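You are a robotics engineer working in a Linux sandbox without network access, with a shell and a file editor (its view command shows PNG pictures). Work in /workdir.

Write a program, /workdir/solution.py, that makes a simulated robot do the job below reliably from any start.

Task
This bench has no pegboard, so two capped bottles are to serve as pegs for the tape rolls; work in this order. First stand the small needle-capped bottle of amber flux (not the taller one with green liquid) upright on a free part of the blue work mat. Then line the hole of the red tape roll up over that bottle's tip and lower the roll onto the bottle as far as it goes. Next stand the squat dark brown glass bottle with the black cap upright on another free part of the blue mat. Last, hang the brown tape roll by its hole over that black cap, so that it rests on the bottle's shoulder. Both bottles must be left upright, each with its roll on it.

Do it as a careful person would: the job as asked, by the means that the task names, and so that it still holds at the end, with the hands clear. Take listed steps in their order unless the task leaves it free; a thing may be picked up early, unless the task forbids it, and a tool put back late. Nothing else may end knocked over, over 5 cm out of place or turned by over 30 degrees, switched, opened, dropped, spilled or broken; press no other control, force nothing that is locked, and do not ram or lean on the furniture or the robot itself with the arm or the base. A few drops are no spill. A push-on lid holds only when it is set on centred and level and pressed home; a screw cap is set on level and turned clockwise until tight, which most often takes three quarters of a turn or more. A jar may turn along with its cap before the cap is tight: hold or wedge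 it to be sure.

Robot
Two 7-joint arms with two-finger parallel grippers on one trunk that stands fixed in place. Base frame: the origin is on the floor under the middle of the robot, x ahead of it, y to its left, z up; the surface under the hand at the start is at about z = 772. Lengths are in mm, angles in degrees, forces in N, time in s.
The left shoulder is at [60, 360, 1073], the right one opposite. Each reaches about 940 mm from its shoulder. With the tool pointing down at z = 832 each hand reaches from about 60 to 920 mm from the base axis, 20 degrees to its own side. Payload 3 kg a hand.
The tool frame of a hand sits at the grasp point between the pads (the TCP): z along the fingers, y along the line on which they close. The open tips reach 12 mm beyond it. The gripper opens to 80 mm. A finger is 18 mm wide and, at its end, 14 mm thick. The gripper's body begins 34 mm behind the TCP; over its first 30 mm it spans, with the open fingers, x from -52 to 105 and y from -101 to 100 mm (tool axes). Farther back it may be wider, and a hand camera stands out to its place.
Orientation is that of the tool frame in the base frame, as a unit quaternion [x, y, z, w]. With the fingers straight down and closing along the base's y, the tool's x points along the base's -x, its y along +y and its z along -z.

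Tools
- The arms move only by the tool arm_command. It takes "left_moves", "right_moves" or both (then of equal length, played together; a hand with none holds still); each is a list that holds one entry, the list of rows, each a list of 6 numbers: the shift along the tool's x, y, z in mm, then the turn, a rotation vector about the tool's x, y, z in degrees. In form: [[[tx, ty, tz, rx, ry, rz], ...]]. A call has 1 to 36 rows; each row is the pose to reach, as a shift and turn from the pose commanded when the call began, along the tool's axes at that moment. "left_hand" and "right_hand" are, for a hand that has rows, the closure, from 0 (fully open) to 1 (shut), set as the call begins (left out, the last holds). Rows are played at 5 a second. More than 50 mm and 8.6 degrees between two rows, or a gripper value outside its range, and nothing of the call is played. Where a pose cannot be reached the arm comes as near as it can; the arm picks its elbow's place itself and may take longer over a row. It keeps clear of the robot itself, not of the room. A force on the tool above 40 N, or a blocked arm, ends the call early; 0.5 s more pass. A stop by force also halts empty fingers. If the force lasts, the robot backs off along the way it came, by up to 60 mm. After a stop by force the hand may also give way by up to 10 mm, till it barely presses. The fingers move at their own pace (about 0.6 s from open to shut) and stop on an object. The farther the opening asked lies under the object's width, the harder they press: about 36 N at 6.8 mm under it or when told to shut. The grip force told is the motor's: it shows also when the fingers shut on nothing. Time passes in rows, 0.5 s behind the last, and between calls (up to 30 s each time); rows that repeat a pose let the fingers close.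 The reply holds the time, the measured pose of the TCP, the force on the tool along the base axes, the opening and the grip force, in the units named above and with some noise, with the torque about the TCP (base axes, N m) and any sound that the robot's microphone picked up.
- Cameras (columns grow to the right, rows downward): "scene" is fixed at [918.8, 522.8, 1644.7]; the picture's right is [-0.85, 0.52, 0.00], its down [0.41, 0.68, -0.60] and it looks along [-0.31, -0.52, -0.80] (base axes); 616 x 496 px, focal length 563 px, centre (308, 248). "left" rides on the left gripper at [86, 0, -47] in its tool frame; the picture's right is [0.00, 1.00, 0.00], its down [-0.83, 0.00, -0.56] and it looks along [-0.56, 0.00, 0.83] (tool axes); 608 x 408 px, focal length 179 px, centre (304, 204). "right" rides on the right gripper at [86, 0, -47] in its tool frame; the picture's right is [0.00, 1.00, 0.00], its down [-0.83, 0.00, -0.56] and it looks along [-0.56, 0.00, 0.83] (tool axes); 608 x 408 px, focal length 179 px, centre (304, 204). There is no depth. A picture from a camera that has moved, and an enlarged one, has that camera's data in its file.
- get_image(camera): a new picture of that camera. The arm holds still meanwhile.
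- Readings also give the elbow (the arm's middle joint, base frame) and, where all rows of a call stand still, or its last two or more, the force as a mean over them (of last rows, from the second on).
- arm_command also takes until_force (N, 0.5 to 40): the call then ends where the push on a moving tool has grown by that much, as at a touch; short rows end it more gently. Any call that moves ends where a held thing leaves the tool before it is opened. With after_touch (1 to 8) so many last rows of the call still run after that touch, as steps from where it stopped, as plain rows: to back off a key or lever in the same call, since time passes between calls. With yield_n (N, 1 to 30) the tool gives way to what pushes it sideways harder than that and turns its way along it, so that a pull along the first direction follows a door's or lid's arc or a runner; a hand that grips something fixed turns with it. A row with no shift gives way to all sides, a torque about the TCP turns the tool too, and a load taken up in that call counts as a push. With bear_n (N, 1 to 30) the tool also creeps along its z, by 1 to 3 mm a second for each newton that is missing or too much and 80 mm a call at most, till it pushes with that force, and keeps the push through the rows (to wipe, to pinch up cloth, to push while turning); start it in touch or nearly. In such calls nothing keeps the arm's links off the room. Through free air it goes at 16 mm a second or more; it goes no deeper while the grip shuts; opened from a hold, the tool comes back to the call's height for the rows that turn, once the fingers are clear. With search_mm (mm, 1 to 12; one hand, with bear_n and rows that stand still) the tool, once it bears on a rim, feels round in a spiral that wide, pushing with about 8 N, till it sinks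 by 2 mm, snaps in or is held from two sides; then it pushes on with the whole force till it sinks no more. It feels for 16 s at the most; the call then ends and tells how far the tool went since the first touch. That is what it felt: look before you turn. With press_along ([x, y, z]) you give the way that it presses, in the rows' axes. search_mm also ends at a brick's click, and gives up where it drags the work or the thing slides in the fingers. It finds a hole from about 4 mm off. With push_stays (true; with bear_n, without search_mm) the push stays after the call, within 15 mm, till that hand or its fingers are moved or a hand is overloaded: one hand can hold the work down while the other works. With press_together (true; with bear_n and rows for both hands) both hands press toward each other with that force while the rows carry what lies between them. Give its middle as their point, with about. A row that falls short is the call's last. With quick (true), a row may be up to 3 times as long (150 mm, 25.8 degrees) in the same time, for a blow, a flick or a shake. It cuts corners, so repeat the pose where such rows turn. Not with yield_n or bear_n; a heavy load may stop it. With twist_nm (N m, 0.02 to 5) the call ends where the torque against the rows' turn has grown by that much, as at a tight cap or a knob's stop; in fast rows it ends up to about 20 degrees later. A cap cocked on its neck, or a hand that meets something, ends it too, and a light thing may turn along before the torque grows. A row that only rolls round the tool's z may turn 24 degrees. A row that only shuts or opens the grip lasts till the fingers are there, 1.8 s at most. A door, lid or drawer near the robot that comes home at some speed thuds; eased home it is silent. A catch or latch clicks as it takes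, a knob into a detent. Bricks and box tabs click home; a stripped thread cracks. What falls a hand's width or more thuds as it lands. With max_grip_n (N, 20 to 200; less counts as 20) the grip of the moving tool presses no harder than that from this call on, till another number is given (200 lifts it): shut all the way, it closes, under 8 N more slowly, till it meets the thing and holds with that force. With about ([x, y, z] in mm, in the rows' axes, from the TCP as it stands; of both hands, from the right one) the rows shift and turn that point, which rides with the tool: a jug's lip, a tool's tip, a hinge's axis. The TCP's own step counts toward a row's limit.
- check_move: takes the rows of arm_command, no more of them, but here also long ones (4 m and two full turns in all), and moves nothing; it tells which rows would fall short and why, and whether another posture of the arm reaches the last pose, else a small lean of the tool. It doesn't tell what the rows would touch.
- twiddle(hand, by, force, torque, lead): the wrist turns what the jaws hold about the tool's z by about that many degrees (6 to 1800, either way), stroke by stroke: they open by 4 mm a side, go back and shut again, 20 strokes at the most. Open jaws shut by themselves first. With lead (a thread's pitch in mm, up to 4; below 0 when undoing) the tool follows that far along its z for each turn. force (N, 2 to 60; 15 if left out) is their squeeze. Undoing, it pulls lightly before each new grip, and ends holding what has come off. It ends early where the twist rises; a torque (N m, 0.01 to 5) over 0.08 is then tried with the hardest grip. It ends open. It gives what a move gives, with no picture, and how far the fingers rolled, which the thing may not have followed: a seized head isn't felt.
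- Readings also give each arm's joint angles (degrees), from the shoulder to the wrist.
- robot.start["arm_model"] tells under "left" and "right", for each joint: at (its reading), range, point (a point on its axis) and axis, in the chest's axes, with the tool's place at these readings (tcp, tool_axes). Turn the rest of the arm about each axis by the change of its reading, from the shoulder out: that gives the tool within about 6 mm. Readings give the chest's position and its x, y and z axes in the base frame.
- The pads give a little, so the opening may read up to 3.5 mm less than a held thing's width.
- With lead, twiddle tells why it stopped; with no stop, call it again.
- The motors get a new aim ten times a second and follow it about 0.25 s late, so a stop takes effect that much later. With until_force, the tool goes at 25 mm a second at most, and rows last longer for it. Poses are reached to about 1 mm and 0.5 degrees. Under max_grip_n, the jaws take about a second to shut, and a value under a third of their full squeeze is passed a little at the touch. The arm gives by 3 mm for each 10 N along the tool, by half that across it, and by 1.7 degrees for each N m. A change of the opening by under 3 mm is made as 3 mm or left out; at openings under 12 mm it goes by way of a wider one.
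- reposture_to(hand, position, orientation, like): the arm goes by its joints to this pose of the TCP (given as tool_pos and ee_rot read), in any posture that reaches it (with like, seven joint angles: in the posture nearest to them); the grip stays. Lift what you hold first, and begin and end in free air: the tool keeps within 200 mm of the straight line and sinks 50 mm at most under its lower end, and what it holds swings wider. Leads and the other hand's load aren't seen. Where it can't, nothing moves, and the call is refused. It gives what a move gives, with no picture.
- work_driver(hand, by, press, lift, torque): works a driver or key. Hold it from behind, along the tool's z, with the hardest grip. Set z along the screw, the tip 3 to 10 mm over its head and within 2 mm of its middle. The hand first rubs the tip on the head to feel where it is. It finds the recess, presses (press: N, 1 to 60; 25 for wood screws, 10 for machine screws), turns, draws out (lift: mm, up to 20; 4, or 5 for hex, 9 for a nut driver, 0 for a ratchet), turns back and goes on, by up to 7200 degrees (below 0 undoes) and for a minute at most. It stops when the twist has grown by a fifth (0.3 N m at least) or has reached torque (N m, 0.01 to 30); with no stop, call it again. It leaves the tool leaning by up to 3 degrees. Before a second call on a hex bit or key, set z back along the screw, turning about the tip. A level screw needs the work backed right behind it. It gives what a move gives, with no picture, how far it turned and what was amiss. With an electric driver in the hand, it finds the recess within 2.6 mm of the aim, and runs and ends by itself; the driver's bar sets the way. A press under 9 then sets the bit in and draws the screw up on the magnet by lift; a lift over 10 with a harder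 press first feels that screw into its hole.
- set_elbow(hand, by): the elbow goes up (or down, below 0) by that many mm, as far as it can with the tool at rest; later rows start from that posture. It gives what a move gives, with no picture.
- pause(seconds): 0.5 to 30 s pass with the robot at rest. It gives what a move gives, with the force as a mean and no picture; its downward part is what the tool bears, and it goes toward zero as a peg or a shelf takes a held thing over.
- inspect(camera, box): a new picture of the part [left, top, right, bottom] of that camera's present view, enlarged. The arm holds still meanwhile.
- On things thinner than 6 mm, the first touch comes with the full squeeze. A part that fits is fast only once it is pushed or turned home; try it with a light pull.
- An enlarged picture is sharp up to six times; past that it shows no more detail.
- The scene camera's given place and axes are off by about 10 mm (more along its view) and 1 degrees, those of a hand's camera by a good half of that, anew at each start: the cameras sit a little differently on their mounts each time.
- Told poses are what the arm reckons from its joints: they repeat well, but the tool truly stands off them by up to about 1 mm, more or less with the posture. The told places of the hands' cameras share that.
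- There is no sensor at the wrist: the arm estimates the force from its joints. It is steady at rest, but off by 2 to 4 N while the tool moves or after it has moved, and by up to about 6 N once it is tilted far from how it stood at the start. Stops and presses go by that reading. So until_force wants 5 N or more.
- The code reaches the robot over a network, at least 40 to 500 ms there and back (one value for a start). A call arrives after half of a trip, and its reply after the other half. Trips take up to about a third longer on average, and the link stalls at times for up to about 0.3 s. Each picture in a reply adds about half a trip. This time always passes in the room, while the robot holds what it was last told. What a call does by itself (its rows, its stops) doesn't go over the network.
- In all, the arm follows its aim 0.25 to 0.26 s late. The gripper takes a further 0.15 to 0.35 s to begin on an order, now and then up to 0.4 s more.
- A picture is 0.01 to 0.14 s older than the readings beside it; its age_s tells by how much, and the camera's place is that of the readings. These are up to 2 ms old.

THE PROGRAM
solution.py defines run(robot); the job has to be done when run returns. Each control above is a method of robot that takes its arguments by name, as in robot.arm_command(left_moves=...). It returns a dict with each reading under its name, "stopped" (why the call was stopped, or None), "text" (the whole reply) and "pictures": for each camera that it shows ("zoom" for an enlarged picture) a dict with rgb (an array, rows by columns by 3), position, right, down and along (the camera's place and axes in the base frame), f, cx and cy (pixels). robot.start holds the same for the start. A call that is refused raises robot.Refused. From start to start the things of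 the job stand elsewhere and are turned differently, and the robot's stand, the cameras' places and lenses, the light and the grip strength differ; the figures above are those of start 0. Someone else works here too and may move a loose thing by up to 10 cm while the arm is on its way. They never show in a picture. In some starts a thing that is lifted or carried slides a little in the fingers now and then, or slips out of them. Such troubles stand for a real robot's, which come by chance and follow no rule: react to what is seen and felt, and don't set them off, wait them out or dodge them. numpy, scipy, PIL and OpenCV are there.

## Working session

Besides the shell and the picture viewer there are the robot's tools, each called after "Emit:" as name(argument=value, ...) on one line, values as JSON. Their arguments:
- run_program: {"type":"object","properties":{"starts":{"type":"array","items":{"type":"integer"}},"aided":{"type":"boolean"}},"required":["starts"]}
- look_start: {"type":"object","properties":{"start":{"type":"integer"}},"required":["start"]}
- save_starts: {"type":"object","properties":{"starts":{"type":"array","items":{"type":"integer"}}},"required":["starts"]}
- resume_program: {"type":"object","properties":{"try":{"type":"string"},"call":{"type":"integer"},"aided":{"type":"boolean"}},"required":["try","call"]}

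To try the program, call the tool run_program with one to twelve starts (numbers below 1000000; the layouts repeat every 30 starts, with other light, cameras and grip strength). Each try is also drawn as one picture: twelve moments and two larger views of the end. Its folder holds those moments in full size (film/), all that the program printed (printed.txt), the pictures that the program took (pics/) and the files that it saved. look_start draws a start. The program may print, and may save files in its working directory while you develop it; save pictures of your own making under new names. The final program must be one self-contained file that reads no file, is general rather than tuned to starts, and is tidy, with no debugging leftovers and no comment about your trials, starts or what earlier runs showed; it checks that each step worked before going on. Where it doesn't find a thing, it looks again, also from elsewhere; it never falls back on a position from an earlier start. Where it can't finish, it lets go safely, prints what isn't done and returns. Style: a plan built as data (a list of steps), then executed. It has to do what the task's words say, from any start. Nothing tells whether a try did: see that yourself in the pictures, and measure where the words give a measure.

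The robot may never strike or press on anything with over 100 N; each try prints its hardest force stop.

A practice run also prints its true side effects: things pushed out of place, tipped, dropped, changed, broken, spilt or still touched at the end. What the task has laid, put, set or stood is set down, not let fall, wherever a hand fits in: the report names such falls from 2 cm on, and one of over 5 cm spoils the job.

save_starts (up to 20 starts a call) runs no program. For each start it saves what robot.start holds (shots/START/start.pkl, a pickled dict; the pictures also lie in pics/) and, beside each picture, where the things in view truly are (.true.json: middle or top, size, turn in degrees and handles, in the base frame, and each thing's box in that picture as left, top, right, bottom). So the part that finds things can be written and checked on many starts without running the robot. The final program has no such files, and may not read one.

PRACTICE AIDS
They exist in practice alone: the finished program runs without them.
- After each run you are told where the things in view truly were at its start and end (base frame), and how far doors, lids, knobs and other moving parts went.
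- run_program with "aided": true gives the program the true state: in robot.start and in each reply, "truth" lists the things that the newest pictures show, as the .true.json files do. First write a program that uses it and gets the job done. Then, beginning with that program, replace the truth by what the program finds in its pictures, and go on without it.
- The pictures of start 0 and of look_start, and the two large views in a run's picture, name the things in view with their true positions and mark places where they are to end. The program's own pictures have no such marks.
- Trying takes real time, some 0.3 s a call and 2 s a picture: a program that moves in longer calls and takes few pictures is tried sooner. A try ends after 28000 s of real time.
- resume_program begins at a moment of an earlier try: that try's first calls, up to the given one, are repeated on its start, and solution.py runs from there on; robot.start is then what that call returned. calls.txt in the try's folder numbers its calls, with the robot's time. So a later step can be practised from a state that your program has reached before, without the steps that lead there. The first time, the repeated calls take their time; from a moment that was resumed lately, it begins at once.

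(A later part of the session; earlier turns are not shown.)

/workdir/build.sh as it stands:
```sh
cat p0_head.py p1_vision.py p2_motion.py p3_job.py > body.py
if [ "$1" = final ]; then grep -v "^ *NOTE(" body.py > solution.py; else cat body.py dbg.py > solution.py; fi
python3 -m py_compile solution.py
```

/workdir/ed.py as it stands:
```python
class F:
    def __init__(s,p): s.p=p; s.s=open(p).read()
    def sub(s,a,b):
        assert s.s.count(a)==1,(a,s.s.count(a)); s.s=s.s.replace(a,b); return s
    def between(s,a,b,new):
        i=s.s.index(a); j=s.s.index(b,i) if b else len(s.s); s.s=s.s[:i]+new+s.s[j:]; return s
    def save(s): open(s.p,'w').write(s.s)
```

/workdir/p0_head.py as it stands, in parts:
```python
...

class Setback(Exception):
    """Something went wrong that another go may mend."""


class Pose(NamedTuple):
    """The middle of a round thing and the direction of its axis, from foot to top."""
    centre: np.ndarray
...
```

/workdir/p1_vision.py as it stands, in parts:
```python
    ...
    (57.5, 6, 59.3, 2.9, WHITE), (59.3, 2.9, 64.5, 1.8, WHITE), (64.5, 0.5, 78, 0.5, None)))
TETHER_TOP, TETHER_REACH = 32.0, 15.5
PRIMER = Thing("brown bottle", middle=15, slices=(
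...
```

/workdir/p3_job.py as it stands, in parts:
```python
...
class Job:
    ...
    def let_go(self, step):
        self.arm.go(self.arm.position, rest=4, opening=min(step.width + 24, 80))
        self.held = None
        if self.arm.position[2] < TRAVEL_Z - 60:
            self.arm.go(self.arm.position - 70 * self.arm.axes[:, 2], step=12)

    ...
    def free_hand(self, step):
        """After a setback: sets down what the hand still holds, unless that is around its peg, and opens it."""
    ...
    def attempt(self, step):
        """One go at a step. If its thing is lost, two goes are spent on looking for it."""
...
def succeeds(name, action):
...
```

```bash
cd /workdir && sed -n 320,600p p3_job.py
```

```text
    def check_hold(self, step):
        """Notes how the thing now sits in the fingers; for a bottle, seen end on, only a plain change counts."""
        if self.arm.gap < 5:
            raise Setback(f"the {step.thing.name} has left the fingers")
        seen = self.eyes.in_hand(step.thing, self.held)
        if step.peg or np.linalg.norm(seen.centre - self.held.centre) > 6 or seen.axis @ self.held.axis < 0.996:
            self.held = seen

    def carry(self, step, seat, clearance, tilts=(0,)):
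        """Carries the thing to just short of the seat and above it, where the camera sees both.

        Returns the least of the tilts at which the hand can put it there.
        """
        thing, ground, options = step.thing, self.ground(step.thing, step.peg), []
        for tilt in tilts:
            lean = self.upright_lean() - tilt
            for heading in self.headings(seat):
                final = self.tcp_for(seat + thing.below_middle(tilt) * UP, heading, lean)
                short = final + clearance * UP - 45 * level(heading)
                if final[2] - depth_below_tcp(lean) > self.eyes.floor - 1:
                    cost = self.cost(ground, final, heading, lean, step.width + 24) + abs(tilt)
                    cost += self.arm.strain(short, heading, lean) / 2 + 0.02 * abs(heading - self.arm.heading)
                    if step.peg is FLUX:
                        cost += sum(self.cost(ground, final, heading + sway, lean, step.width)
                                    for sway in (-15, 15)) / 2
                    if abs(tilt) == 90:
                        cost += min(self.cost(ground, final, heading + turn, LYING_LEANS[0], step.width + 24)
                                    for turn in ((0,) if tilt > 0 else (-180, 180)))
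                    options.append((cost, tilt, np.r_[short, heading, lean]))
        cost, tilt, end = min(options, key=lambda option: option[0], default=(np.inf, None, None))
        NOTE('carry', self, seat, cost, tilt, end)
        if cost == np.inf:
            raise Setback(f"the hand cannot bring the {thing.name} there as it is held")

        ring = (thing.radius + 4) * CIRCLE[::5] @ np.array([[0, 1, 0], np.cross([0, 1, 0], self.held.axis)])
        load = [self.held.centre + (height - thing.middle) * self.held.axis + ring for height in (0, thing.height)]
        load, ground = np.concatenate(load + [hand_points(step.width)]), self.ground(thing) + 8
        start = np.r_[self.arm.position, self.arm.heading, self.arm.lean]
        for height in np.arange(min(start[2], TRAVEL_Z), TRAVEL_Z + 40, 5):
            path = np.linspace(np.r_[start[:2], height, start[3:]], np.r_[end[:2], max(height, end[2]), end[3:]], 40)
            if height > self.eyes.floor + step.grip + 25 and not any(
                    self.overlap(ground, pose[:3] + load @ attitude(*pose[3:]).T).any() for pose in path):
                break
        self.arm.go(path[0, :3], step=15, rest=0)
        if not all(self.arm.reaches(pose[:3], *pose[3:]) for pose in path[4:-4:4]):
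            self.rise()
            self.arm.swing(np.r_[end[:2], TRAVEL_Z], *end[3:])
        self.arm.go(path[-1, :3], *end[3:], step=25)
        self.check_hold(step)
        return tilt

    def move_over(self, point, tilt=0):
        """Moves the held thing, at the height that it has, over the point."""
        lean = self.upright_lean() - tilt
        over = np.r_[point[:2], self.held_centre()[2]]
        self.arm.go(self.tcp_for(over, self.arm.heading, lean), lean=lean, step=15)

    def lower(self, centre, step, force=TOUCH_FORCE):
        """Lowers the held thing's middle toward a point. Returns whether it met something on the way.

        The force is only an estimate, so a touch counts once it has come twice at one height.
        """
        touches = [np.inf]
        while len(touches) < 3 or touches[-2] - touches[-1] > 2.5:
            self.arm.take_reading()
            goal = self.tcp_for(centre, self.arm.heading, self.arm.lean)
            if not self.arm.go(goal, step=step, rest=0, until_force=force):
                return False
            touches.append(self.arm.measured()[0][2])
            step = min(step, 1.5)
        return True

    def let_go(self, step):
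        self.arm.go(self.arm.position, rest=4, opening=min(step.width + 24, 80))
        self.held = None
        if self.arm.position[2] < TRAVEL_Z - 60:
            self.arm.go(self.arm.position - 70 * self.arm.axes[:, 2], step=12)

    # ---- the two kinds of step

    def set_down(self, step):
        """Stands the held thing on a free part of the mat. If the hand can't right it, lays it there for a new grip."""
        thing, bench = step.thing, self.eyes.bench
        others = {t: p for t, p in self.poses.items() if t is not thing}
        second_to_follow = any(s.peg is None and not self.goes[s] for s in PLAN)
        tilts = [tilt for tilt in range(-45, 46, 5) if abs(tilt) <= thing.safe_tilt] + [90, -90]
        for _ in range(4):
            spot = np.r_[bench.free_spot(others, self.arm.pivots[0], second_to_follow)[:2], self.eyes.floor]
            tilt = self.carry(step, spot, 25, tilts)
            if self.eyes.is_bare(spot, thing, Pose(self.held_centre(), self.arm.axes @ self.held.axis)):
                break
        else:
            raise Setback("each part of the mat that seemed free is taken")
        goal = spot + thing.below_middle(tilt) * UP
        self.move_over(goal, tilt)
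        self.check_hold(step)
        self.move_over(goal, tilt)
        landed = self.lower(goal + 12 * UP, 5, BUMP_FORCE) or self.lower(goal - 14 * UP, 1.5)
        centre = self.held_centre()
        if not landed or centre[2] > goal[2] + 14:
            bench.bare[apart(bench.cells, spot) < 8] = False
            raise Setback(f"the {thing.name} did not come down on the mat")
        if tilt == 0 and abs(centre[2] - goal[2]) < 8:
            self.eyes.floor = min(self.eyes.floor, centre[2] - thing.middle)
        NOTE('floor', self, self.eyes.floor)
        if abs(tilt) < 90:
            rocked = thing.middle * np.sin(np.radians(tilt)) * level(self.arm.heading)
            self.poses[thing] = Pose(spot + thing.middle * UP - rocked, UP)
            self.stood.add(thing)
        else:
            self.poses[thing] = Pose(centre, np.sign(tilt) * level(self.arm.heading))
        self.let_go(step)
        self.find(thing, settled=False)
        if thing in self.stood and self.poses[thing].tilt > UPRIGHT_WITHIN:
            bench.bare[apart(bench.cells, spot) < 8] = False

    def sight_peg(self, step):
        """Carries the roll to its peg, following the peg if it is moved. Returns the middle of the peg's foot."""
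        peg = step.peg
        for _ in range(5):
            foot = np.r_[self.poses[peg].centre[:2], self.eyes.floor]
            self.poses[peg] = Pose(foot + peg.middle * UP, UP)
            self.carry(step, foot + step.rest * UP, peg.height - step.rest + 12)
            if not self.eyes.glance(peg) or not self.stands(peg):
                raise Setback(f"the {peg.name} does not stand on the mat")
            if self.upright_lean() < step.lean - 8 and peg is FLUX:
                raise Setback(f"the {step.thing.name} has turned in the fingers")
            if apart(self.poses[peg].centre, foot) < 3 and abs(self.upright_lean() - self.arm.lean) < 3:
                return np.r_[self.poses[peg].centre[:2], self.eyes.floor]
        raise Setback(f"the {peg.name} does not stay in its place")

    def hang(self, step):
        """Takes the held roll down its peg till it stops, and lets go.

        On a shoulder it tips toward the side on which it overhangs, so a next go aims less far that way.
        """
        roll, peg = step.thing, step.peg
        foot = self.sight_peg(step)
        seat = foot + (step.rest + roll.middle) * UP - self.overshoot[step]
        if peg is FLUX:
            outward = tether_direction(self.poses[peg], self.eyes.view)
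            seat += (roll.hole - peg.radius + 0.3) * outward
        self.move_over(seat)
        self.check_hold(step)
        self.move_over(seat)
        if self.lower(seat + (step.slack + 12) * UP, 5, BUMP_FORCE):
            raise Setback(f"the {roll.name} did not go over the top of the {peg.name}")
        if peg is FLUX:
            self.thread(seat, outward)
        elif not (self.lower(seat + 5 * UP, 2) or self.lower(seat - 10 * UP, 1)):
            raise Setback(f"the {roll.name} did not come to rest on the {peg.name}")
        NOTE('down', self, self.held_centre() - seat)
        self.poses[roll] = Pose(self.held_centre(), UP)
        self.let_go(step)
        self.look_over(step)
        if step.rest and self.hangs(step):
            self.overshoot[step] += 2.5 * self.poses[roll].axis * [1, 1, 0]

    def thread(self, seat, outward):
        """Takes the red roll past the cover on the flux bottle's tether, and on down to the mat.

        Its hole only just takes bottle and cover, and not at every turn. Where it catches, it is eased up,
        turned and shifted a little, and lowered again.
        """
        heading, lean, height = self.arm.heading, self.upright_lean(), self.held_centre()[2] - seat[2]
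        for twist, shift in THREADING_TRIES:
            aim, turned = self.tcp_for(seat + shift * outward, heading + twist, lean), heading + twist
            self.arm.go(aim + min(height + 6, TETHER_TOP + 9) * UP, turned, lean, step=4)
            self.arm.go(self.arm.position - 3 * UP, step=1.5, rest=0)
            self.arm.go(aim - 8 * UP, step=1, rest=0, until_force=TOUCH_FORCE)
            height = self.held_centre()[2] - seat[2]
            NOTE('thread', self, (twist, shift), self.held_centre() - seat)
            if 4 < height < TETHER_TOP - 8:
                self.lower(seat - 8 * UP, 1.5, BUMP_FORCE)
                height = self.held_centre()[2] - seat[2]
            if height < 6:
                return

    # ---- checking

    def stands(self, bottle):
        pose = self.poses[bottle]
        return (pose.tilt < UPRIGHT_WITHIN and self.eyes.bench.on_mat(pose, bottle.radius)
                and abs(pose.centre[2] - bottle.middle - self.eyes.floor) < 8)

    def underside(self, roll):
        return self.poses[roll].centre[2] - roll.middle - self.eyes.floor

    def hangs(self, step):
        """Whether the roll is around its peg, and no lower than where the peg should stop it."""
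        roll = self.poses[step.thing]
        return (apart(roll.centre, self.poses[step.peg].centre) < 10 and roll.tilt < 30
                and step.rest - 8 < self.underside(step.thing) < step.peg.height - 10)

    def holds(self, step):
        """Whether the step's result was there when its things were last seen."""
        if self.eyes.lost & {step.thing, step.peg}:
            return False
        will_do = self.goes[step] >= GOES_FOR_A_GOOD_SEAT
        if step.peg is None:
            return self.stands(step.thing) and (step.thing in self.stood or will_do)
        level_enough = step.rest == 0 or self.poses[step.thing].tilt < 10
        seated = self.underside(step.thing) < step.rest + step.slack and level_enough
        return self.stands(step.peg) and self.hangs(step) and (seated or will_do)

    def look_over(self, step):
        """Looks at the step's things. A roll that is held up at its peg's place shows that the peg stands there."""
        roll, peg = step.thing, step.peg
        self.find(step.thing, settled=False)
        if peg and not (self.hangs(step) and self.underside(roll) > roll.middle):
            self.find(peg, hidden=0 if step.rest else roll.height + 8)

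    def open_steps(self):
        return [step for step in PLAN if not self.holds(step)]

    # ---- one go at a step

    def free_hand(self, step):
        """After a setback: sets down what the hand still holds, unless that is around its peg, and opens it."""
        self.arm.go(self.arm.position, rest=6)
        thing, holding = step.thing, self.held and self.arm.gap > 5
        if holding:
            self.poses[thing] = Pose(self.held_centre(), UP)
        if holding and not (step.peg and self.hangs(step)):
            try:
                self.rise()
                self.arm.swing(np.array(LOOKOUTS[3][0]), *LOOKOUTS[3][1:])
                return self.set_down(step)
            except Setback as setback:
                print(f"put the {thing.name} by: {setback}")
                self.arm.go(self.arm.position, rest=6)
        if self.held:
            below = np.r_[self.held_centre()[:2], self.eyes.floor + thing.middle]
            if self.arm.gap > 5:
                self.lower(below - 20 * UP, 3)
            self.poses[thing] = Pose(self.held_centre() if self.arm.gap > 5 else below, UP)
        self.let_go(step)

    def attempt(self, step):
        """One go at a step. If its thing is lost, two goes are spent on looking for it."""
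        self.goes[step] += 1
        NOTE('step', self, step)
        if step.thing in self.eyes.lost:
            self.goes[step] += 1
            return self.find(step.thing, settled=False)
        try:
            self.pick(step)
            if step.peg:
                self.hang(step)
            else:
                self.set_down(step)
        except Setback as setback:
            print(f"{step}: {setback}")
            self.free_hand(step)
            self.look_over(step)
        if not self.open_steps():
            for earlier in PLAN:
                if earlier.peg and earlier is not step:
                    self.look_over(earlier)


def succeeds(name, action):
    try:
        action()
    except Setback as setback:
        print(f"{name}: {setback}")
        return False
    return True


def run(robot):
    job, steps = Job(robot), PLAN
    succeeds("park the left arm", lambda: Arm(robot, "left").go(PARKED))
    if any(succeeds("look over the bench", job.eyes.survey) for _ in range(3)):
        while (steps := job.open_steps()) and job.goes[steps[0]] < GOES_PER_STEP:
            succeeds(steps[0], lambda: job.attempt(steps[0]))
    succeeds("clear the hand", job.rise)
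    for step in steps:
        print(f"not done: {step}")
```

```bash
cd /workdir && mv drops.json drops_off.json && cp p3_job.py p3_v5.py && cp p2_motion.py p2_v5.py && cp p1_vision.py p1_v5.py && python3 - <<'E'
from ed import F
F('p0_head.py').sub('''class Setback(Exception):
    """Something went wrong that another go may mend."""
''','''class Setback(Exception):
    """Something went wrong that another go may mend."""


TROUBLES = (Setback, ValueError, IndexError, cv2.error)
''').save()
f=F('p3_job.py')
f.sub('''            except Setback as setback:
                print(f"put the {thing.name} by: {setback}")''','''            except TROUBLES as trouble:
                print(f"put the {thing.name} by: {trouble}")''')
f.sub('''        except Setback as setback:
            print(f"{step}: {setback}")
            self.free_hand(step)''','''        except TROUBLES as trouble:
            print(f"{step}: {trouble}")
            self.free_hand(step)''')
f.sub('''    except Setback as setback:
        print(f"{name}: {setback}")
        return False''','''    except TROUBLES as trouble:
        print(f"{name}: {trouble}")
        return False''')
f.sub('''            succeeds(steps[0], lambda: job.attempt(steps[0]))
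''','''            succeeds(steps[0], lambda: job.attempt(steps[0]))
            if job.held and not succeeds("free the hand", lambda: job.free_hand(steps[0])):
                succeeds("open the hand", lambda: job.let_go(steps[0]))
''')
f.save()
s=open('p2_motion.py').read().rstrip('\n')+'\n\n\n'; open('p2_motion.py','w').write(s)
E
sh build.sh final && awk 'length>120{print FILENAME": "FNR": "length}' solution.py; grep -n NOTE solution.py; python3 -m pyflakes solution.py 2>&1 | head; python3 -m pycodestyle --max-line-length=120 solution.py 2>&1 | head; wc -l solution.py; python3 - <<'E'
import ast,re
src=open('/workdir/solution.py').read()
t=ast.parse(src)
names=set()
for n in ast.walk(t):
    if isinstance(n,(ast.FunctionDef,ast.ClassDef)): names.add(n.name)
    if isinstance(n,ast.Name) and isinstance(n.ctx,ast.Store): names.add(n.id)
    if isinstance(n,ast.Attribute) and isinstance(n.ctx,ast.Store): names.add(n.attr)
    if isinstance(n,ast.arg): names.add(n.arg)
print([n for n in names if len(re.findall(r'\b'+n+r'\b',src))<2])
print(re.findall(r'\n{4,}',src))
E
```

```text
python3.13: No module named pyflakes
python3.13: No module named pycodestyle
1185 solution.py
['__str__', 'TETHER_REACH', 'run']
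[]
```

```bash
cd /workdir && sed -i 's/^TETHER_TOP, TETHER_REACH = 32.0, 15.5$/TETHER_TOP = 32.0/' p0_head.py p1_vision.py && sh build.sh final && grep -n TETHER solution.py && cp solution.py final_v1.py
ls runs | tail -3
```

```text
102:TETHER_TOP = 32.0
383:    rings = pose.centre + (TETHER_TOP - FLUX.middle) * UP + np.multiply.outer((13.0, 13.8, 14.6), ways)
1074:            self.arm.go(aim + min(height + 6, TETHER_TOP + 9) * UP, turned, lean, step=4)
1078:            if 4 < height < TETHER_TOP - 8:
028_start35
028_start37
028_start38
```

Emit:
run_program(starts=[19,20,21,22,23,24])

```text
start 19: the program ran to its end; ended at 231 s after 122 calls; force stops 0; side effects: none; picture: runs/029_start19/film.png
truly, at the start (base frame, mm): flux bottle middle [882.0, -40.0, 786.0], turned -115.0 degrees; silicone work mat middle [700.0, 150.0, 763.0], turned -90.0 degrees; double sided tape roll middle [432.0, 137.0, 769.0], turned -178.0 degrees; primer bottle middle [410.0, -150.0, 775.0], turned -90.0 degrees; heat tape roll middle [342.0, -53.0, 772.0], turned 129.0 degrees; magnet pin middle [722.0, 147.0, 776.0], turned -86.0 degrees; bottle cap middle [410.0, -150.0, 790.0], turned -90.0 degrees; magnet pin middle [761.0, 175.0, 776.0], turned -86.0 degrees; phone mainboard middle [761.0, 148.0, 776.0], turned -86.0 degrees; magnet pin middle [759.0, 121.0, 776.0], turned -86.0 degrees; magnet pin middle [799.0, 159.0, 776.0], turned -86.0 degrees; magnet pin middle [788.0, 123.0, 776.0], turned -86.0 degrees; board holder plate middle [786.0, 143.0, 769.0], turned -105.0 degrees; tweezer leg middle [713.0, 74.0, 767.0], turned to -0.0 degrees (shut 0.0, open 5.0); hot air hose middle [652.0, 410.0, 787.0]; tweezers middle [709.0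, 68.0, 767.0], turned -159.0 degrees
truly, at the end (base frame, mm): flux bottle middle [641.0, 212.0, 787.0], turned -107.0 degrees; silicone work mat middle [700.0, 150.0, 763.0], turned -90.0 degrees; double sided tape roll middle [640.0, 210.0, 772.0], turned -108.0 degrees; primer bottle middle [629.0, 87.0, 778.0], turned -39.0 degrees; heat tape roll middle [630.0, 88.0, 794.0], turned 165.0 degrees; bottle cap middle [629.0, 87.0, 793.0], turned -39.0 degrees; needle cap middle [640.0, 209.0, 814.0], turned -107.0 degrees; opening card middle [680.0, 16.0, 764.0], turned -20.0 degrees; tweezer leg middle [713.0, 74.0, 767.0], turned to -0.0 degrees (shut 0.0, open 5.0); tweezers middle [709.0, 68.0, 767.0], turned -159.0 degrees; magnet pin middle [722.0, 147.0, 776.0], turned -86.0 degrees; magnet pin middle [759.0, 121.0, 776.0], turned -86.0 degrees; phone mainboard middle [761.0, 148.0, 776.0], turned -86.0 degrees; magnet pin middle [761.0, 175.0, 776.0], turned -86.0 degrees; magnet pin middle [788.0, 123.0, 776.0], turned -86.0 degrees; wiping tissue middle [788.0, 43.0, 775.0], its own corners [[762.0, 86.0, 776.0], [748.0, 22.0, 772.0], [810.0, -2.0, 772.0], [832.0, 63.0, 769.0]], 86% lying open
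truly, parts that move: tweezer leg turns from 0 (shut) to 5 (open) degrees: -0 at the start, -0 to -0 on the way, -0 at the end; scroll wheel turns from 0 (shut) to 360 (open) degrees: 0 at the start, 0 to 0 on the way, 0 at the end; left mouse button slides from 0 (shut) to 1 (open) mm: -0 at the start, -0 to -0 on the way, -0 at the end; right mouse button slides from 0 (shut) to 1 (open) mm: -0 at the start, -0 to -0 on the way, -0 at the end; pgdn key slides from 0 (shut) to 2 (open) mm: -0 at the start, -0 to -0 on the way, -0 at the end; pgup key slides from 0 (shut) to 2 (open) mm: -0 at the start, -0 to -0 on the way, -0 at the end; remover rod turns from 0 (shut) to 360 (open) degrees: 0 at the start, 0 to 0 on the way, 0 at the end; right key slides from 0 (shut) to 2 (open) mm: -0 at the start, -0 to -0 on the way, -0 at the end

start 20: the program ran to its end; ended at 240 s after 138 calls; force stops 0; side effects: none; picture: runs/029_start20/film.png
truly, at the start (base frame, mm): flux bottle middle [882.0, -40.0, 786.0], turned -115.0 degrees; silicone work mat middle [700.0, 150.0, 763.0], turned -90.0 degrees; double sided tape roll middle [478.0, -11.0, 769.0], turned 58.0 degrees; primer bottle middle [410.0, -150.0, 775.0], turned -90.0 degrees; heat tape roll middle [303.0, -67.0, 772.0], turned -147.0 degrees; computer mouse middle [655.0, -227.0, 792.0], turned 4.0 degrees; left mouse button middle [682.0, -239.0, 797.0], slid to -0.0 (shut 0.0, open 1.0); right mouse button middle [680.0, -213.0, 797.0], slid to -0.0 (shut 0.0, open 1.0); bottle cap middle [410.0, -150.0, 790.0], turned -90.0 degrees; mouse pad middle [748.0, -254.0, 774.0], turned -89.0 degrees; magnet pin middle [722.0, 147.0, 776.0], turned -86.0 degrees;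 hot air hose middle [652.0, 410.0, 787.0]; glue remover middle [754.0, -124.0, 788.0], turned 9.0 degrees; phone back cover middle [803.0, -227.0, 781.0], turned -94.0 degrees; iron cord middle [821.0, -397.0, 785.0]; tweezer leg middle [713.0, 74.0, 767.0], turned to -0.0 degrees (shut 0.0, open 5.0)
truly, at the end (base frame, mm): flux bottle middle [640.0, 216.0, 787.0], turned -133.0 degrees; silicone work mat middle [700.0, 150.0, 763.0], turned -90.0 degrees; double sided tape roll middle [641.0, 214.0, 772.0], turned 114.0 degrees; primer bottle middle [633.0, 87.0, 778.0], turned -39.0 degrees; heat tape roll middle [633.0, 87.0, 794.0], turned -113.0 degrees; bottle cap middle [633.0, 87.0, 793.0], turned -39.0 degrees; needle cap middle [637.0, 213.0, 814.0], turned -133.0 degrees; opening card middle [680.0, 16.0, 764.0], turned -20.0 degrees; tweezer leg middle [713.0, 74.0, 767.0], turned to -0.0 degrees (shut 0.0, open 5.0); tweezers middle [709.0, 68.0, 767.0], turned -159.0 degrees; magnet pin middle [722.0, 147.0, 776.0], turned -86.0 degrees; magnet pin middle [759.0, 121.0, 776.0], turned -86.0 degrees; phone mainboard middle [761.0, 148.0, 776.0], turned -86.0 degrees; magnet pin middle [761.0, 175.0, 776.0], turned -86.0 degrees; magnet pin middle [788.0, 123.0, 776.0], turned -86.0 degrees; wiping tissue middle [788.0, 43.0, 775.0], its own corners [[762.0, 86.0, 776.0], [748.0, 22.0, 772.0], [810.0, -2.0, 772.0], [832.0, 63.0, 769.0]], 85% lying open
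truly, parts that move: left mouse button slides from 0 (shut) to 1 (open) mm: -0 at the start, -0 to -0 on the way, -0 at the end; right mouse button slides from 0 (shut) to 1 (open) mm: -0 at the start, -0 to -0 on the way, -0 at the end; tweezer leg turns from 0 (shut) to 5 (open) degrees: -0 at the start, -0 to -0 on the way, -0 at the end; remover rod turns from 0 (shut) to 360 (open) degrees: 0 at the start, 0 to 0 on the way, 0 at the end; pgdn key slides from 0 (shut) to 2 (open) mm: -0 at the start, -0 to -0 on the way, -0 at the end; pgup key slides from 0 (shut) to 2 (open) mm: -0 at the start, -0 to -0 on the way, -0 at the end; right key slides from 0 (shut) to 2 (open) mm: -0 at the start, -0 to -0 on the way, -0 at the end; rshift key slides from 0 (shut) to 2 (open) mm: -0 at the start, -0 to -0 on the way, -0 at the end

start 21: the program ran to its end; ended at 352 s after 165 calls; force stops 0; side effects: glue bottle tipped; picture: runs/029_start21/film.png
truly, at the start (base frame, mm): flux bottle middle [882.0, -90.0, 786.0], turned -115.0 degrees; silicone work mat middle [700.0, 100.0, 763.0], turned -90.0 degrees; double sided tape roll middle [303.0, -44.0, 769.0], turned -21.0 degrees; primer bottle middle [410.0, -200.0, 775.0], turned -90.0 degrees; heat tape roll middle [467.0, -119.0, 772.0], turned -176.0 degrees; magnet pin middle [722.0, 97.0, 776.0], turned -86.0 degrees; computer mouse middle [655.0, -277.0, 792.0], turned 4.0 degrees; scroll wheel middle [679.0, -276.0, 800.0], turned to 0.0 degrees (shut 0.0, open 360.0); left mouse button middle [682.0, -289.0, 797.0], slid to -0.0 (shut 0.0, open 1.0); magnet pin middle [761.0, 125.0, 776.0], turned -86.0 degrees; phone mainboard middle [761.0, 98.0, 776.0], turned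 -86.0 degrees; magnet pin middle [759.0, 71.0, 776.0], turned -86.0 degrees; right mouse button middle [680.0, -263.0, 797.0], slid to -0.0 (shut 0.0, open 1.0); tweezer leg middle [713.0, 24.0, 767.0], turned to -0.0 degrees (shut 0.0, open 5.0); tweezers middle [709.0, 18.0, 767.0], turned -159.0 degrees; bottle cap middle [410.0, -200.0, 790.0], turned -90.0 degrees
truly, at the end (base frame, mm): flux bottle middle [638.0, 161.0, 787.0], turned -138.0 degrees; silicone work mat middle [700.0, 100.0, 763.0], turned -90.0 degrees; double sided tape roll middle [636.0, 160.0, 772.0], turned 64.0 degrees; primer bottle middle [462.0, -117.0, 793.0], turned -13.0 degrees; heat tape roll middle [461.0, -122.0, 772.0], turned -178.0 degrees; bottle cap middle [465.0, -102.0, 794.0], turned -13.0 degrees; opening card middle [680.0, -34.0, 764.0], turned -20.0 degrees; needle cap middle [635.0, 158.0, 814.0], turned -138.0 degrees; tweezer leg middle [713.0, 24.0, 767.0], turned to -0.0 degrees (shut 0.0, open 5.0); tweezers middle [709.0, 18.0, 767.0], turned -159.0 degrees; magnet pin middle [722.0, 97.0, 776.0], turned -86.0 degrees; toothbrush middle [746.0, -91.0, 772.0], turned -4.0 degrees; precision screwdriver middle [740.0, -108.0, 772.0], turned -3.0 degrees; magnet pin middle [759.0, 71.0, 776.0], turned -86.0 degrees; computer mouse middle [655.0, -277.0, 792.0], turned 4.0 degrees; right mouse button middle [680.0, -263.0, 797.0], slid to -0.0 (shut 0.0, open 1.0)
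truly, parts that move: scroll wheel turns from 0 (shut) to 360 (open) degrees: 0 at the start, 0 to 0 on the way, 0 at the end; left mouse button slides from 0 (shut) to 1 (open) mm: -0 at the start, -0 to -0 on the way, -0 at the end; right mouse button slides from 0 (shut) to 1 (open) mm: -0 at the start, -0 to -0 on the way, -0 at the end; tweezer leg turns from 0 (shut) to 5 (open) degrees: -0 at the start, -0 to -0 on the way, -0 at the end; remover rod turns from 0 (shut) to 360 (open) degrees: 0 at the start, 0 to 0 on the way, 0 at the end; pgdn key slides from 0 (shut) to 2 (open) mm: -0 at the start, -0 to -0 on the way, -0 at the end; pgup key slides from 0 (shut) to 2 (open) mm: -0 at the start, -0 to -0 on the way, -0 at the end; right key slides from 0 (shut) to 2 (open) mm: -0 at the start, -0 to -0 on the way, -0 at the end
stand the brown bottle on the mat: stopped in row 6 (right hand): the held thing left the tool; the commanded pose is now the measured one
stand the brown bottle on the mat: the fingers missed the brown bottle
stand the brown bottle on the mat: the fingers missed the brown bottle
stand the brown bottle on the mat: the fingers missed the brown bottle
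stand the brown bottle on the mat: the fingers missed the brown bottle
stand the brown bottle on the mat: the fingers missed the brown bottle
stand the brown bottle on the mat: the fingers missed the brown bottle
not done: stand the brown bottle on the mat
not done: hang the brown roll on the brown bottle

start 22: the program ran to its end; ended at 236 s after 138 calls; force stops 0; side effects: none; picture: runs/029_start22/film.png
truly, at the start (base frame, mm): flux bottle middle [882.0, -40.0, 786.0], turned -115.0 degrees; silicone work mat middle [700.0, 150.0, 763.0], turned -90.0 degrees; double sided tape roll middle [330.0, 110.0, 769.0], turned -24.0 degrees; primer bottle middle [410.0, -150.0, 775.0], turned -90.0 degrees; heat tape roll middle [473.0, -72.0, 772.0], turned 163.0 degrees; bottle cap middle [410.0, -150.0, 790.0], turned -90.0 degrees; computer mouse middle [655.0, -227.0, 792.0], turned 4.0 degrees; left mouse button middle [682.0, -239.0, 797.0], slid to -0.0 (shut 0.0, open 1.0); right mouse button middle [680.0, -213.0, 797.0], slid to -0.0 (shut 0.0, open 1.0); mouse pad middle [748.0, -254.0, 774.0], turned -89.0 degrees; hot air hose middle [653.0, 409.0, 787.0]; glue remover middle [754.0, -124.0, 788.0], turned 9.0 degrees; magnet pin middle [722.0, 147.0, 776.0], turned -86.0 degrees; phone back cover middle [803.0, -227.0, 781.0], turned -94.0 degrees; magnet pin middle [761.0, 175.0, 776.0], turned -86.0 degrees; tweezer leg middle [713.0, 74.0, 767.0], turned to -0.0 degrees (shut 0.0, open 5.0)
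truly, at the end (base frame, mm): flux bottle middle [639.0, 212.0, 787.0], turned -137.0 degrees; silicone work mat middle [700.0, 150.0, 763.0], turned -90.0 degrees; double sided tape roll middle [638.0, 212.0, 772.0], turned 74.0 degrees; primer bottle middle [624.0, 89.0, 778.0], turned -38.0 degrees; heat tape roll middle [624.0, 89.0, 794.0], turned -163.0 degrees; bottle cap middle [624.0, 89.0, 793.0], turned -38.0 degrees; needle cap middle [636.0, 210.0, 814.0], turned -137.0 degrees; opening card middle [680.0, 16.0, 764.0], turned -20.0 degrees; tweezer leg middle [713.0, 74.0, 767.0], turned to -0.0 degrees (shut 0.0, open 5.0); tweezers middle [709.0, 67.0, 767.0], turned -159.0 degrees; magnet pin middle [722.0, 147.0, 776.0], turned -86.0 degrees; magnet pin middle [759.0, 121.0, 776.0], turned -86.0 degrees; phone mainboard middle [761.0, 148.0, 776.0], turned -86.0 degrees; magnet pin middle [761.0, 175.0, 776.0], turned -86.0 degrees; magnet pin middle [788.0, 123.0, 776.0], turned -86.0 degrees; wiping tissue middle [788.0, 43.0, 775.0], its own corners [[762.0, 86.0, 776.0], [748.0, 22.0, 772.0], [810.0, -3.0, 772.0], [832.0, 62.0, 769.0]], 86% lying open
truly, parts that move: left mouse button slides from 0 (shut) to 1 (open) mm: -0 at the start, -0 to -0 on the way, -0 at the end; right mouse button slides from 0 (shut) to 1 (open) mm: -0 at the start, -0 to -0 on the way, -0 at the end; tweezer leg turns from 0 (shut) to 5 (open) degrees: -0 at the start, -0 to -0 on the way, -0 at the end; remover rod turns from 0 (shut) to 360 (open) degrees: 0 at the start, 0 to 0 on the way, 0 at the end; pgdn key slides from 0 (shut) to 2 (open) mm: -0 at the start, -0 to -0 on the way, -0 at the end; pgup key slides from 0 (shut) to 2 (open) mm: -0 at the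 start, -0 to -0 on the way, -0 at the end; right key slides from 0 (shut) to 2 (open) mm: -0 at the start, -0 to -0 on the way, -0 at the end; rshift key slides from 0 (shut) to 2 (open) mm: -0 at the start, -0 to -0 on the way, -0 at the end

start 23: the program ran to its end; ended at 225 s after 115 calls; force stops 0; side effects: none; picture: runs/029_start23/film.png
truly, at the start (base frame, mm): flux bottle middle [882.0, 10.0, 786.0], turned -115.0 degrees; silicone work mat middle [700.0, 200.0, 763.0], turned -90.0 degrees; double sided tape roll middle [357.0, 113.0, 769.0], turned -5.0 degrees; primer bottle middle [410.0, -100.0, 775.0], turned -90.0 degrees; heat tape roll middle [394.0, -28.0, 772.0], turned -154.0 degrees; computer mouse middle [655.0, -177.0, 792.0], turned 4.0 degrees; left mouse button middle [682.0, -189.0, 797.0], slid to -0.0 (shut 0.0, open 1.0); right mouse button middle [680.0, -163.0, 797.0], slid to -0.0 (shut 0.0, open 1.0); hot air hose middle [653.0, 459.0, 787.0]; magnet pin middle [722.0, 197.0, 776.0], turned -86.0 degrees; bottle cap middle [410.0, -100.0, 790.0], turned -90.0 degrees; magnet pin middle [761.0, 225.0, 776.0], turned -86.0 degrees; phone mainboard middle [761.0, 198.0, 776.0], turned -86.0 degrees; magnet pin middle [759.0, 171.0, 776.0], turned -86.0 degrees; tweezer leg middle [713.0, 124.0, 767.0], turned to -0.0 degrees (shut 0.0, open 5.0); tweezers middle [709.0, 117.0, 767.0], turned -159.0 degrees
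truly, at the end (base frame, mm): flux bottle middle [624.0, 260.0, 787.0], turned -137.0 degrees; silicone work mat middle [700.0, 200.0, 763.0], turned -90.0 degrees; double sided tape roll middle [623.0, 258.0, 772.0], turned 171.0 degrees; primer bottle middle [637.0, 136.0, 778.0], turned -56.0 degrees; heat tape roll middle [637.0, 136.0, 794.0], turned -128.0 degrees; bottle cap middle [637.0, 136.0, 793.0], turned -56.0 degrees; needle cap middle [622.0, 258.0, 814.0], turned -137.0 degrees; opening card middle [680.0, 66.0, 764.0], turned -20.0 degrees; tweezer leg middle [713.0, 124.0, 767.0], turned to -0.0 degrees (shut 0.0, open 5.0); tweezers middle [709.0, 117.0, 767.0], turned -159.0 degrees; magnet pin middle [722.0, 197.0, 776.0], turned -86.0 degrees; magnet pin middle [759.0, 171.0, 776.0], turned -86.0 degrees; phone mainboard middle [761.0, 198.0, 776.0], turned -86.0 degrees; magnet pin middle [761.0, 225.0, 776.0], turned -86.0 degrees; magnet pin middle [788.0, 173.0, 776.0], turned -86.0 degrees; wiping tissue middle [788.0, 93.0, 775.0], its own corners [[762.0, 136.0, 776.0], [748.0, 72.0, 772.0], [810.0, 47.0, 772.0], [832.0, 112.0, 769.0]], 86% lying open
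truly, parts that move: left mouse button slides from 0 (shut) to 1 (open) mm: -0 at the start, -0 to -0 on the way, -0 at the end; right mouse button slides from 0 (shut) to 1 (open) mm: -0 at the start, -0 to -0 on the way, -0 at the end; tweezer leg turns from 0 (shut) to 5 (open) degrees: -0 at the start, -0 to -0 on the way, -0 at the end; scroll wheel turns from 0 (shut) to 360 (open) degrees: 0 at the start, 0 to 0 on the way, 0 at the end; remover rod turns from 0 (shut) to 360 (open) degrees: 0 at the start, 0 to 0 on the way, 0 at the end; pgdn key slides from 0 (shut) to 2 (open) mm: -0 at the start, -0 to -0 on the way, -0 at the end; pgup key slides from 0 (shut) to 2 (open) mm: -0 at the start, -0 to -0 on the way, -0 at the end; right key slides from 0 (shut) to 2 (open) mm: -0 at the start, -0 to -0 on the way, -0 at the end

start 24: the program ran to its end; ended at 379 s after 198 calls; force stops 0; side effects: none; picture: runs/029_start24/film.png
truly, at the start (base frame, mm): flux bottle middle [882.0, 10.0, 786.0], turned -115.0 degrees; silicone work mat middle [700.0, 200.0, 763.0], turned -90.0 degrees; double sided tape roll middle [501.0, 199.0, 769.0], turned 177.0 degrees; primer bottle middle [410.0, -100.0, 775.0], turned -90.0 degrees; heat tape roll middle [321.0, 41.0, 772.0], turned 172.0 degrees; bottle cap middle [410.0, -100.0, 790.0], turned -90.0 degrees; computer mouse middle [655.0, -177.0, 792.0], turned 4.0 degrees; left mouse button middle [682.0, -189.0, 797.0], slid to -0.0 (shut 0.0, open 1.0); right mouse button middle [680.0, -163.0, 797.0], slid to -0.0 (shut 0.0, open 1.0); magnet pin middle [722.0, 197.0, 776.0], turned -86.0 degrees; mouse pad middle [748.0, -204.0, 774.0], turned -89.0 degrees; opening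 card middle [680.0, 66.0, 764.0], turned -20.0 degrees; tweezer leg middle [713.0, 124.0, 767.0], turned to -0.0 degrees (shut 0.0, open 5.0); tweezers middle [709.0, 117.0, 767.0], turned -159.0 degrees; glue remover middle [754.0, -74.0, 788.0], turned 9.0 degrees; magnet pin middle [759.0, 171.0, 776.0], turned -86.0 degrees
truly, at the end (base frame, mm): flux bottle middle [631.0, 265.0, 787.0], turned -148.0 degrees; silicone work mat middle [700.0, 200.0, 763.0], turned -90.0 degrees; double sided tape roll middle [631.0, 266.0, 772.0], turned 147.0 degrees; primer bottle middle [633.0, 140.0, 778.0], turned -55.0 degrees; heat tape roll middle [633.0, 140.0, 794.0], turned -173.0 degrees; bottle cap middle [633.0, 140.0, 793.0], turned -55.0 degrees; needle cap middle [628.0, 263.0, 814.0], turned -148.0 degrees; opening card middle [680.0, 66.0, 764.0], turned -20.0 degrees; tweezer leg middle [713.0, 124.0, 767.0], turned to -0.0 degrees (shut 0.0, open 5.0); tweezers middle [709.0, 117.0, 767.0], turned -159.0 degrees; magnet pin middle [722.0, 197.0, 776.0], turned -86.0 degrees; magnet pin middle [759.0, 171.0, 776.0], turned -86.0 degrees; phone mainboard middle [761.0, 198.0, 776.0], turned -86.0 degrees; magnet pin middle [761.0, 225.0, 776.0], turned -86.0 degrees; magnet pin middle [788.0, 173.0, 776.0], turned -86.0 degrees; wiping tissue middle [788.0, 92.0, 775.0], its own corners [[762.0, 136.0, 776.0], [748.0, 72.0, 772.0], [810.0, 47.0, 772.0], [832.0, 112.0, 769.0]], 85% lying open
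truly, parts that move: left mouse button slides from 0 (shut) to 1 (open) mm: -0 at the start, -0 to -0 on the way, -0 at the end; right mouse button slides from 0 (shut) to 1 (open) mm: -0 at the start, -0 to -0 on the way, -0 at the end; tweezer leg turns from 0 (shut) to 5 (open) degrees: -0 at the start, -0 to -0 on the way, -0 at the end; scroll wheel turns from 0 (shut) to 360 (open) degrees: 0 at the start, 0 to 0 on the way, 0 at the end; remover rod turns from 0 (shut) to 360 (open) degrees: 0 at the start, 0 to 0 on the way, 0 at the end; pgdn key slides from 0 (shut) to 2 (open) mm: -0 at the start, -0 to -0 on the way, -0 at the end; pgup key slides from 0 (shut) to 2 (open) mm: -0 at the start, -0 to -0 on the way, -0 at the end; right key slides from 0 (shut) to 2 (open) mm: -0 at the start, -0 to -0 on the way, -0 at the end
```

View /workdir/runs/029_start21/film.png

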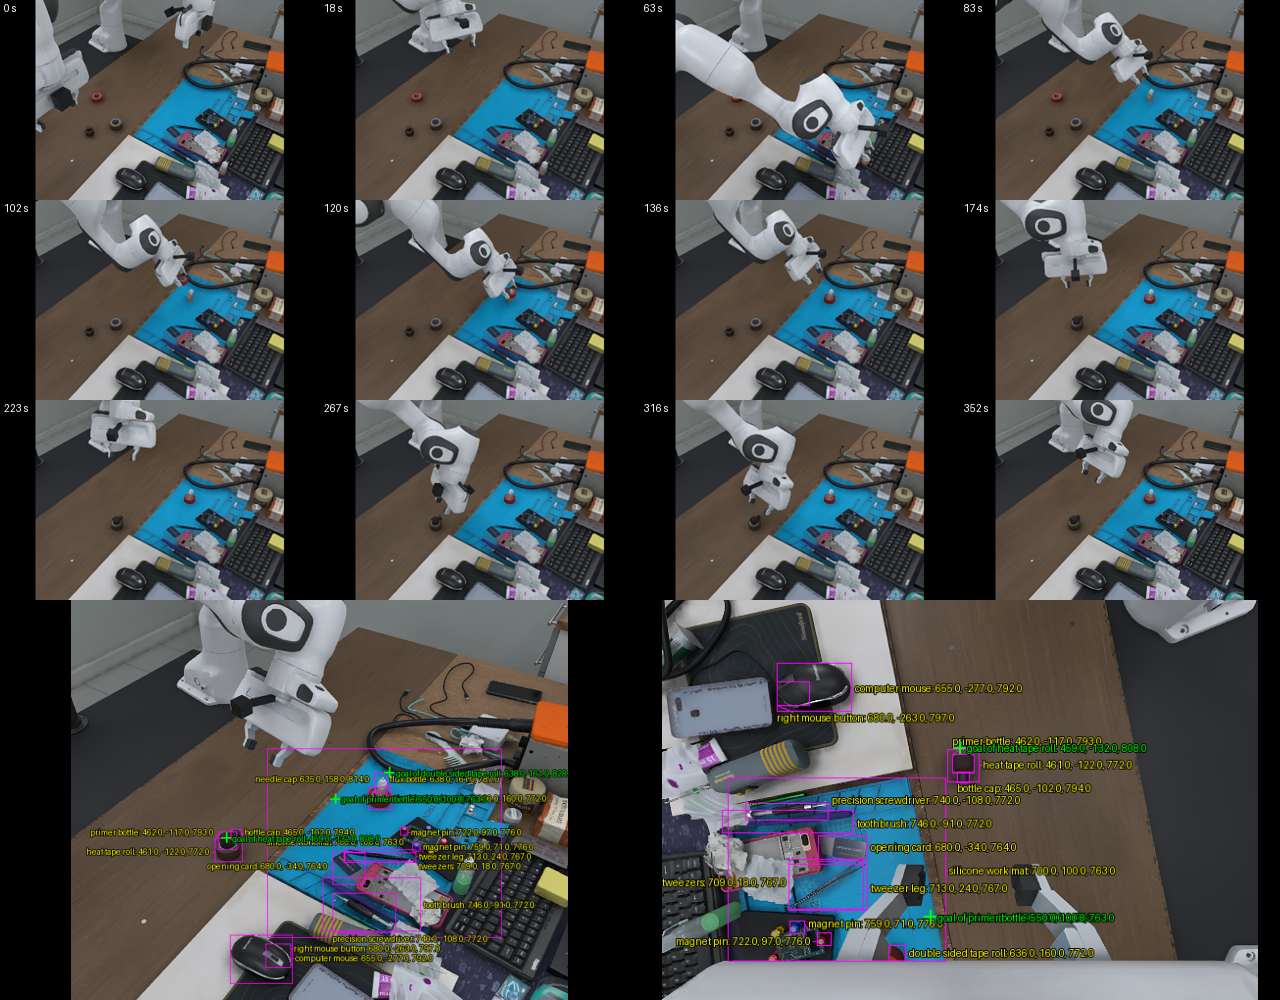

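```bash
cd /workdir && ls runs/029_start21 runs/029_start21/film && ls runs/029_start21/pics | wc -l && head -c 600 runs/029_start21/calls.txt && echo && wc runs/029_start21/calls.txt && cut -c1-110 runs/029_start21/calls.txt | sed -n 55,170p
```

```text
runs/029_start21:
calls.txt
film
film.png
pics
printed.txt
solution.py

runs/029_start21/film:
00_0s.png
01_18s.png
02_63s.png
03_83s.png
04_102s.png
05_120s.png
06_136s.png
07_174s.png
08_223s.png
09_267s.png
10_316s.png
11_352s.png
116
1 3.2 s arm_command
2 7.7 s arm_command
3 7.9 s get_image
4 10.4 s arm_command
5 10.6 s get_image
6 13.2 s arm_command
7 13.3 s get_image
8 15.7 s arm_command
9 15.9 s get_image
10 18.4 s arm_command
11 18.6 s get_image
12 50.7 s reposture_to
13 50.9 s inspect
14 52.8 s arm_command
15 52.9 s inspect
16 56.4 s arm_command
17 56.6 s inspect
18 60.2 s arm_command
19 63.0 s arm_command
20 67.1 s arm_command
21 67.3 s inspect
22 67.9 s inspect
23 69.7 s arm_command
24 69.9 s inspect
25 71.1 s arm_command
26 73.8 s arm_command
27 77.2 s arm_command
28 78.6 s arm_command
29 80.6 s arm_command
30 82.7
 165  660 3618 runs/029_start21/calls.txt
55 118.8 s arm_command
56 119.8 s arm_command
57 124.5 s arm_command
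58 129.1 s arm_command
59 131.1 s arm_command
60 133.2 s arm_command
61 133.3 s inspect
62 134.7 s inspect
63 136.4 s arm_command
64 138.1 s arm_command
65 140.4 s reposture_to
66 140.5 s inspect
67 142.2 s arm_command
68 142.3 s inspect
69 145.8 s arm_command
70 146.0 s inspect
71 149.4 s arm_command
72 151.6 s arm_command
73 153.3 s arm_command
74 155.3 s arm_command
75 157.6 s arm_command
76 159.7 s arm_command
77 159.8 s inspect
78 160.2 s get_image
79 174.0 s arm_command
80 175.7 s reposture_to
81 175.8 s inspect
82 176.2 s get_image
83 181.7 s inspect
84 187.6 s reposture_to
85 187.7 s inspect
86 188.1 s get_image
87 197.9 s reposture_to
88 198.1 s inspect
89 198.4 s get_image
90 199.7 s inspect
91 222.9 s inspect
92 223.4 s inspect
93 224.0 s inspect
94 226.2 s inspect
95 228.9 s reposture_to
96 229.1 s inspect
97 230.9 s arm_command
98 231.1 s inspect
99 234.7 s arm_command
100 237.5 s arm_command
101 239.7 s arm_command
102 241.7 s arm_command
103 243.8 s arm_command
104 244.0 s inspect
105 246.0 s arm_command
106 247.5 s arm_command
107 252.6 s reposture_to
108 252.7 s inspect
109 254.5 s arm_command
110 254.7 s inspect
111 258.2 s arm_command
112 261.3 s arm_command
113 263.4 s arm_command
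114 265.2 s arm_command
115 267.3 s arm_command
116 267.5 s inspect
117 269.3 s arm_command
118 270.5 s arm_command
119 271.7 s reposture_to
120 271.9 s inspect
121 273.7 s arm_command
122 273.8 s inspect
123 277.4 s arm_command
124 280.3 s arm_command
125 282.4 s arm_command
126 284.6 s arm_command
127 286.7 s arm_command
128 286.9 s inspect
129 288.9 s arm_command
130 293.6 s reposture_to
131 293.7 s inspect
132 295.8 s arm_command
133 295.9 s inspect
134 299.5 s arm_command
135 302.6 s arm_command
136 304.6 s arm_command
137 306.7 s arm_command
138 308.8 s arm_command
139 308.9 s inspect
140 310.9 s arm_command
141 312.4 s arm_command
142 313.6 s reposture_to
143 313.8 s inspect
144 315.6 s arm_command
145 315.8 s inspect
146 319.2 s arm_command
147 322.3 s arm_command
148 324.4 s arm_command
149 326.5 s arm_command
150 328.5 s arm_command
151 328.7 s inspect
152 330.8 s arm_command
153 332.3 s arm_command
154 333.5 s reposture_to
155 333.7 s inspect
156 335.7 s arm_command
157 335.9 s inspect
158 339.4 s arm_command
159 342.5 s arm_command
160 344.6 s arm_command
161 346.6 s arm_command
162 348.7 s arm_command
163 348.9 s inspect
164 350.6 s arm_command
165 352.1 s arm_command
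```

```bash
cd /workdir && ls runs/029_start21/pics | head -30 | tr '\n' ' ' && python3 - <<'E'
from PIL import Image
import glob
d='runs/029_start21/'
ims=[Image.open(d+'film/'+n).convert('RGB') for n in('01_18s.png','02_63s.png','03_83s.png')]
print(ims[0].size)
W=Image.new('RGB',(1350,450+604))
for i,im in enumerate(ims): W.paste(im.crop((400,270,580,450)).resize((450,450),Image.LANCZOS),(450*i,0))
ps=sorted(glob.glob(d+'pics/*.png'))
ps=[p for p in ps if 'scene' not in p and 'left' not in p]
for i,p in enumerate(ps[6:12]):
    print(p); W.paste(Image.open(p).convert('RGB').resize((450,302)),(450*(i%3),450+302*(i//3)))
W.save('v/a.png')
E
```

```text
000_left.json 000_left.png 000_right.json 000_right.png 000_scene.json 000_scene.png 004_right.json 004_right.png 006_right.json 006_right.png 009_right.json 009_right.png 011_right.json 011_right.png 014_right.json 014_right.png 017_zoom.json 017_zoom.png 019_zoom.json 019_zoom.png 022_zoom.json 022_zoom.png 027_zoom.json 027_zoom.png 028_zoom.json 028_zoom.png 031_zoom.json 031_zoom.png 040_zoom.json 040_zoom.png (640, 400)
runs/029_start21/pics/017_zoom.png
runs/029_start21/pics/019_zoom.png
runs/029_start21/pics/022_zoom.png
runs/029_start21/pics/027_zoom.png
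runs/029_start21/pics/028_zoom.png
runs/029_start21/pics/031_zoom.png
```

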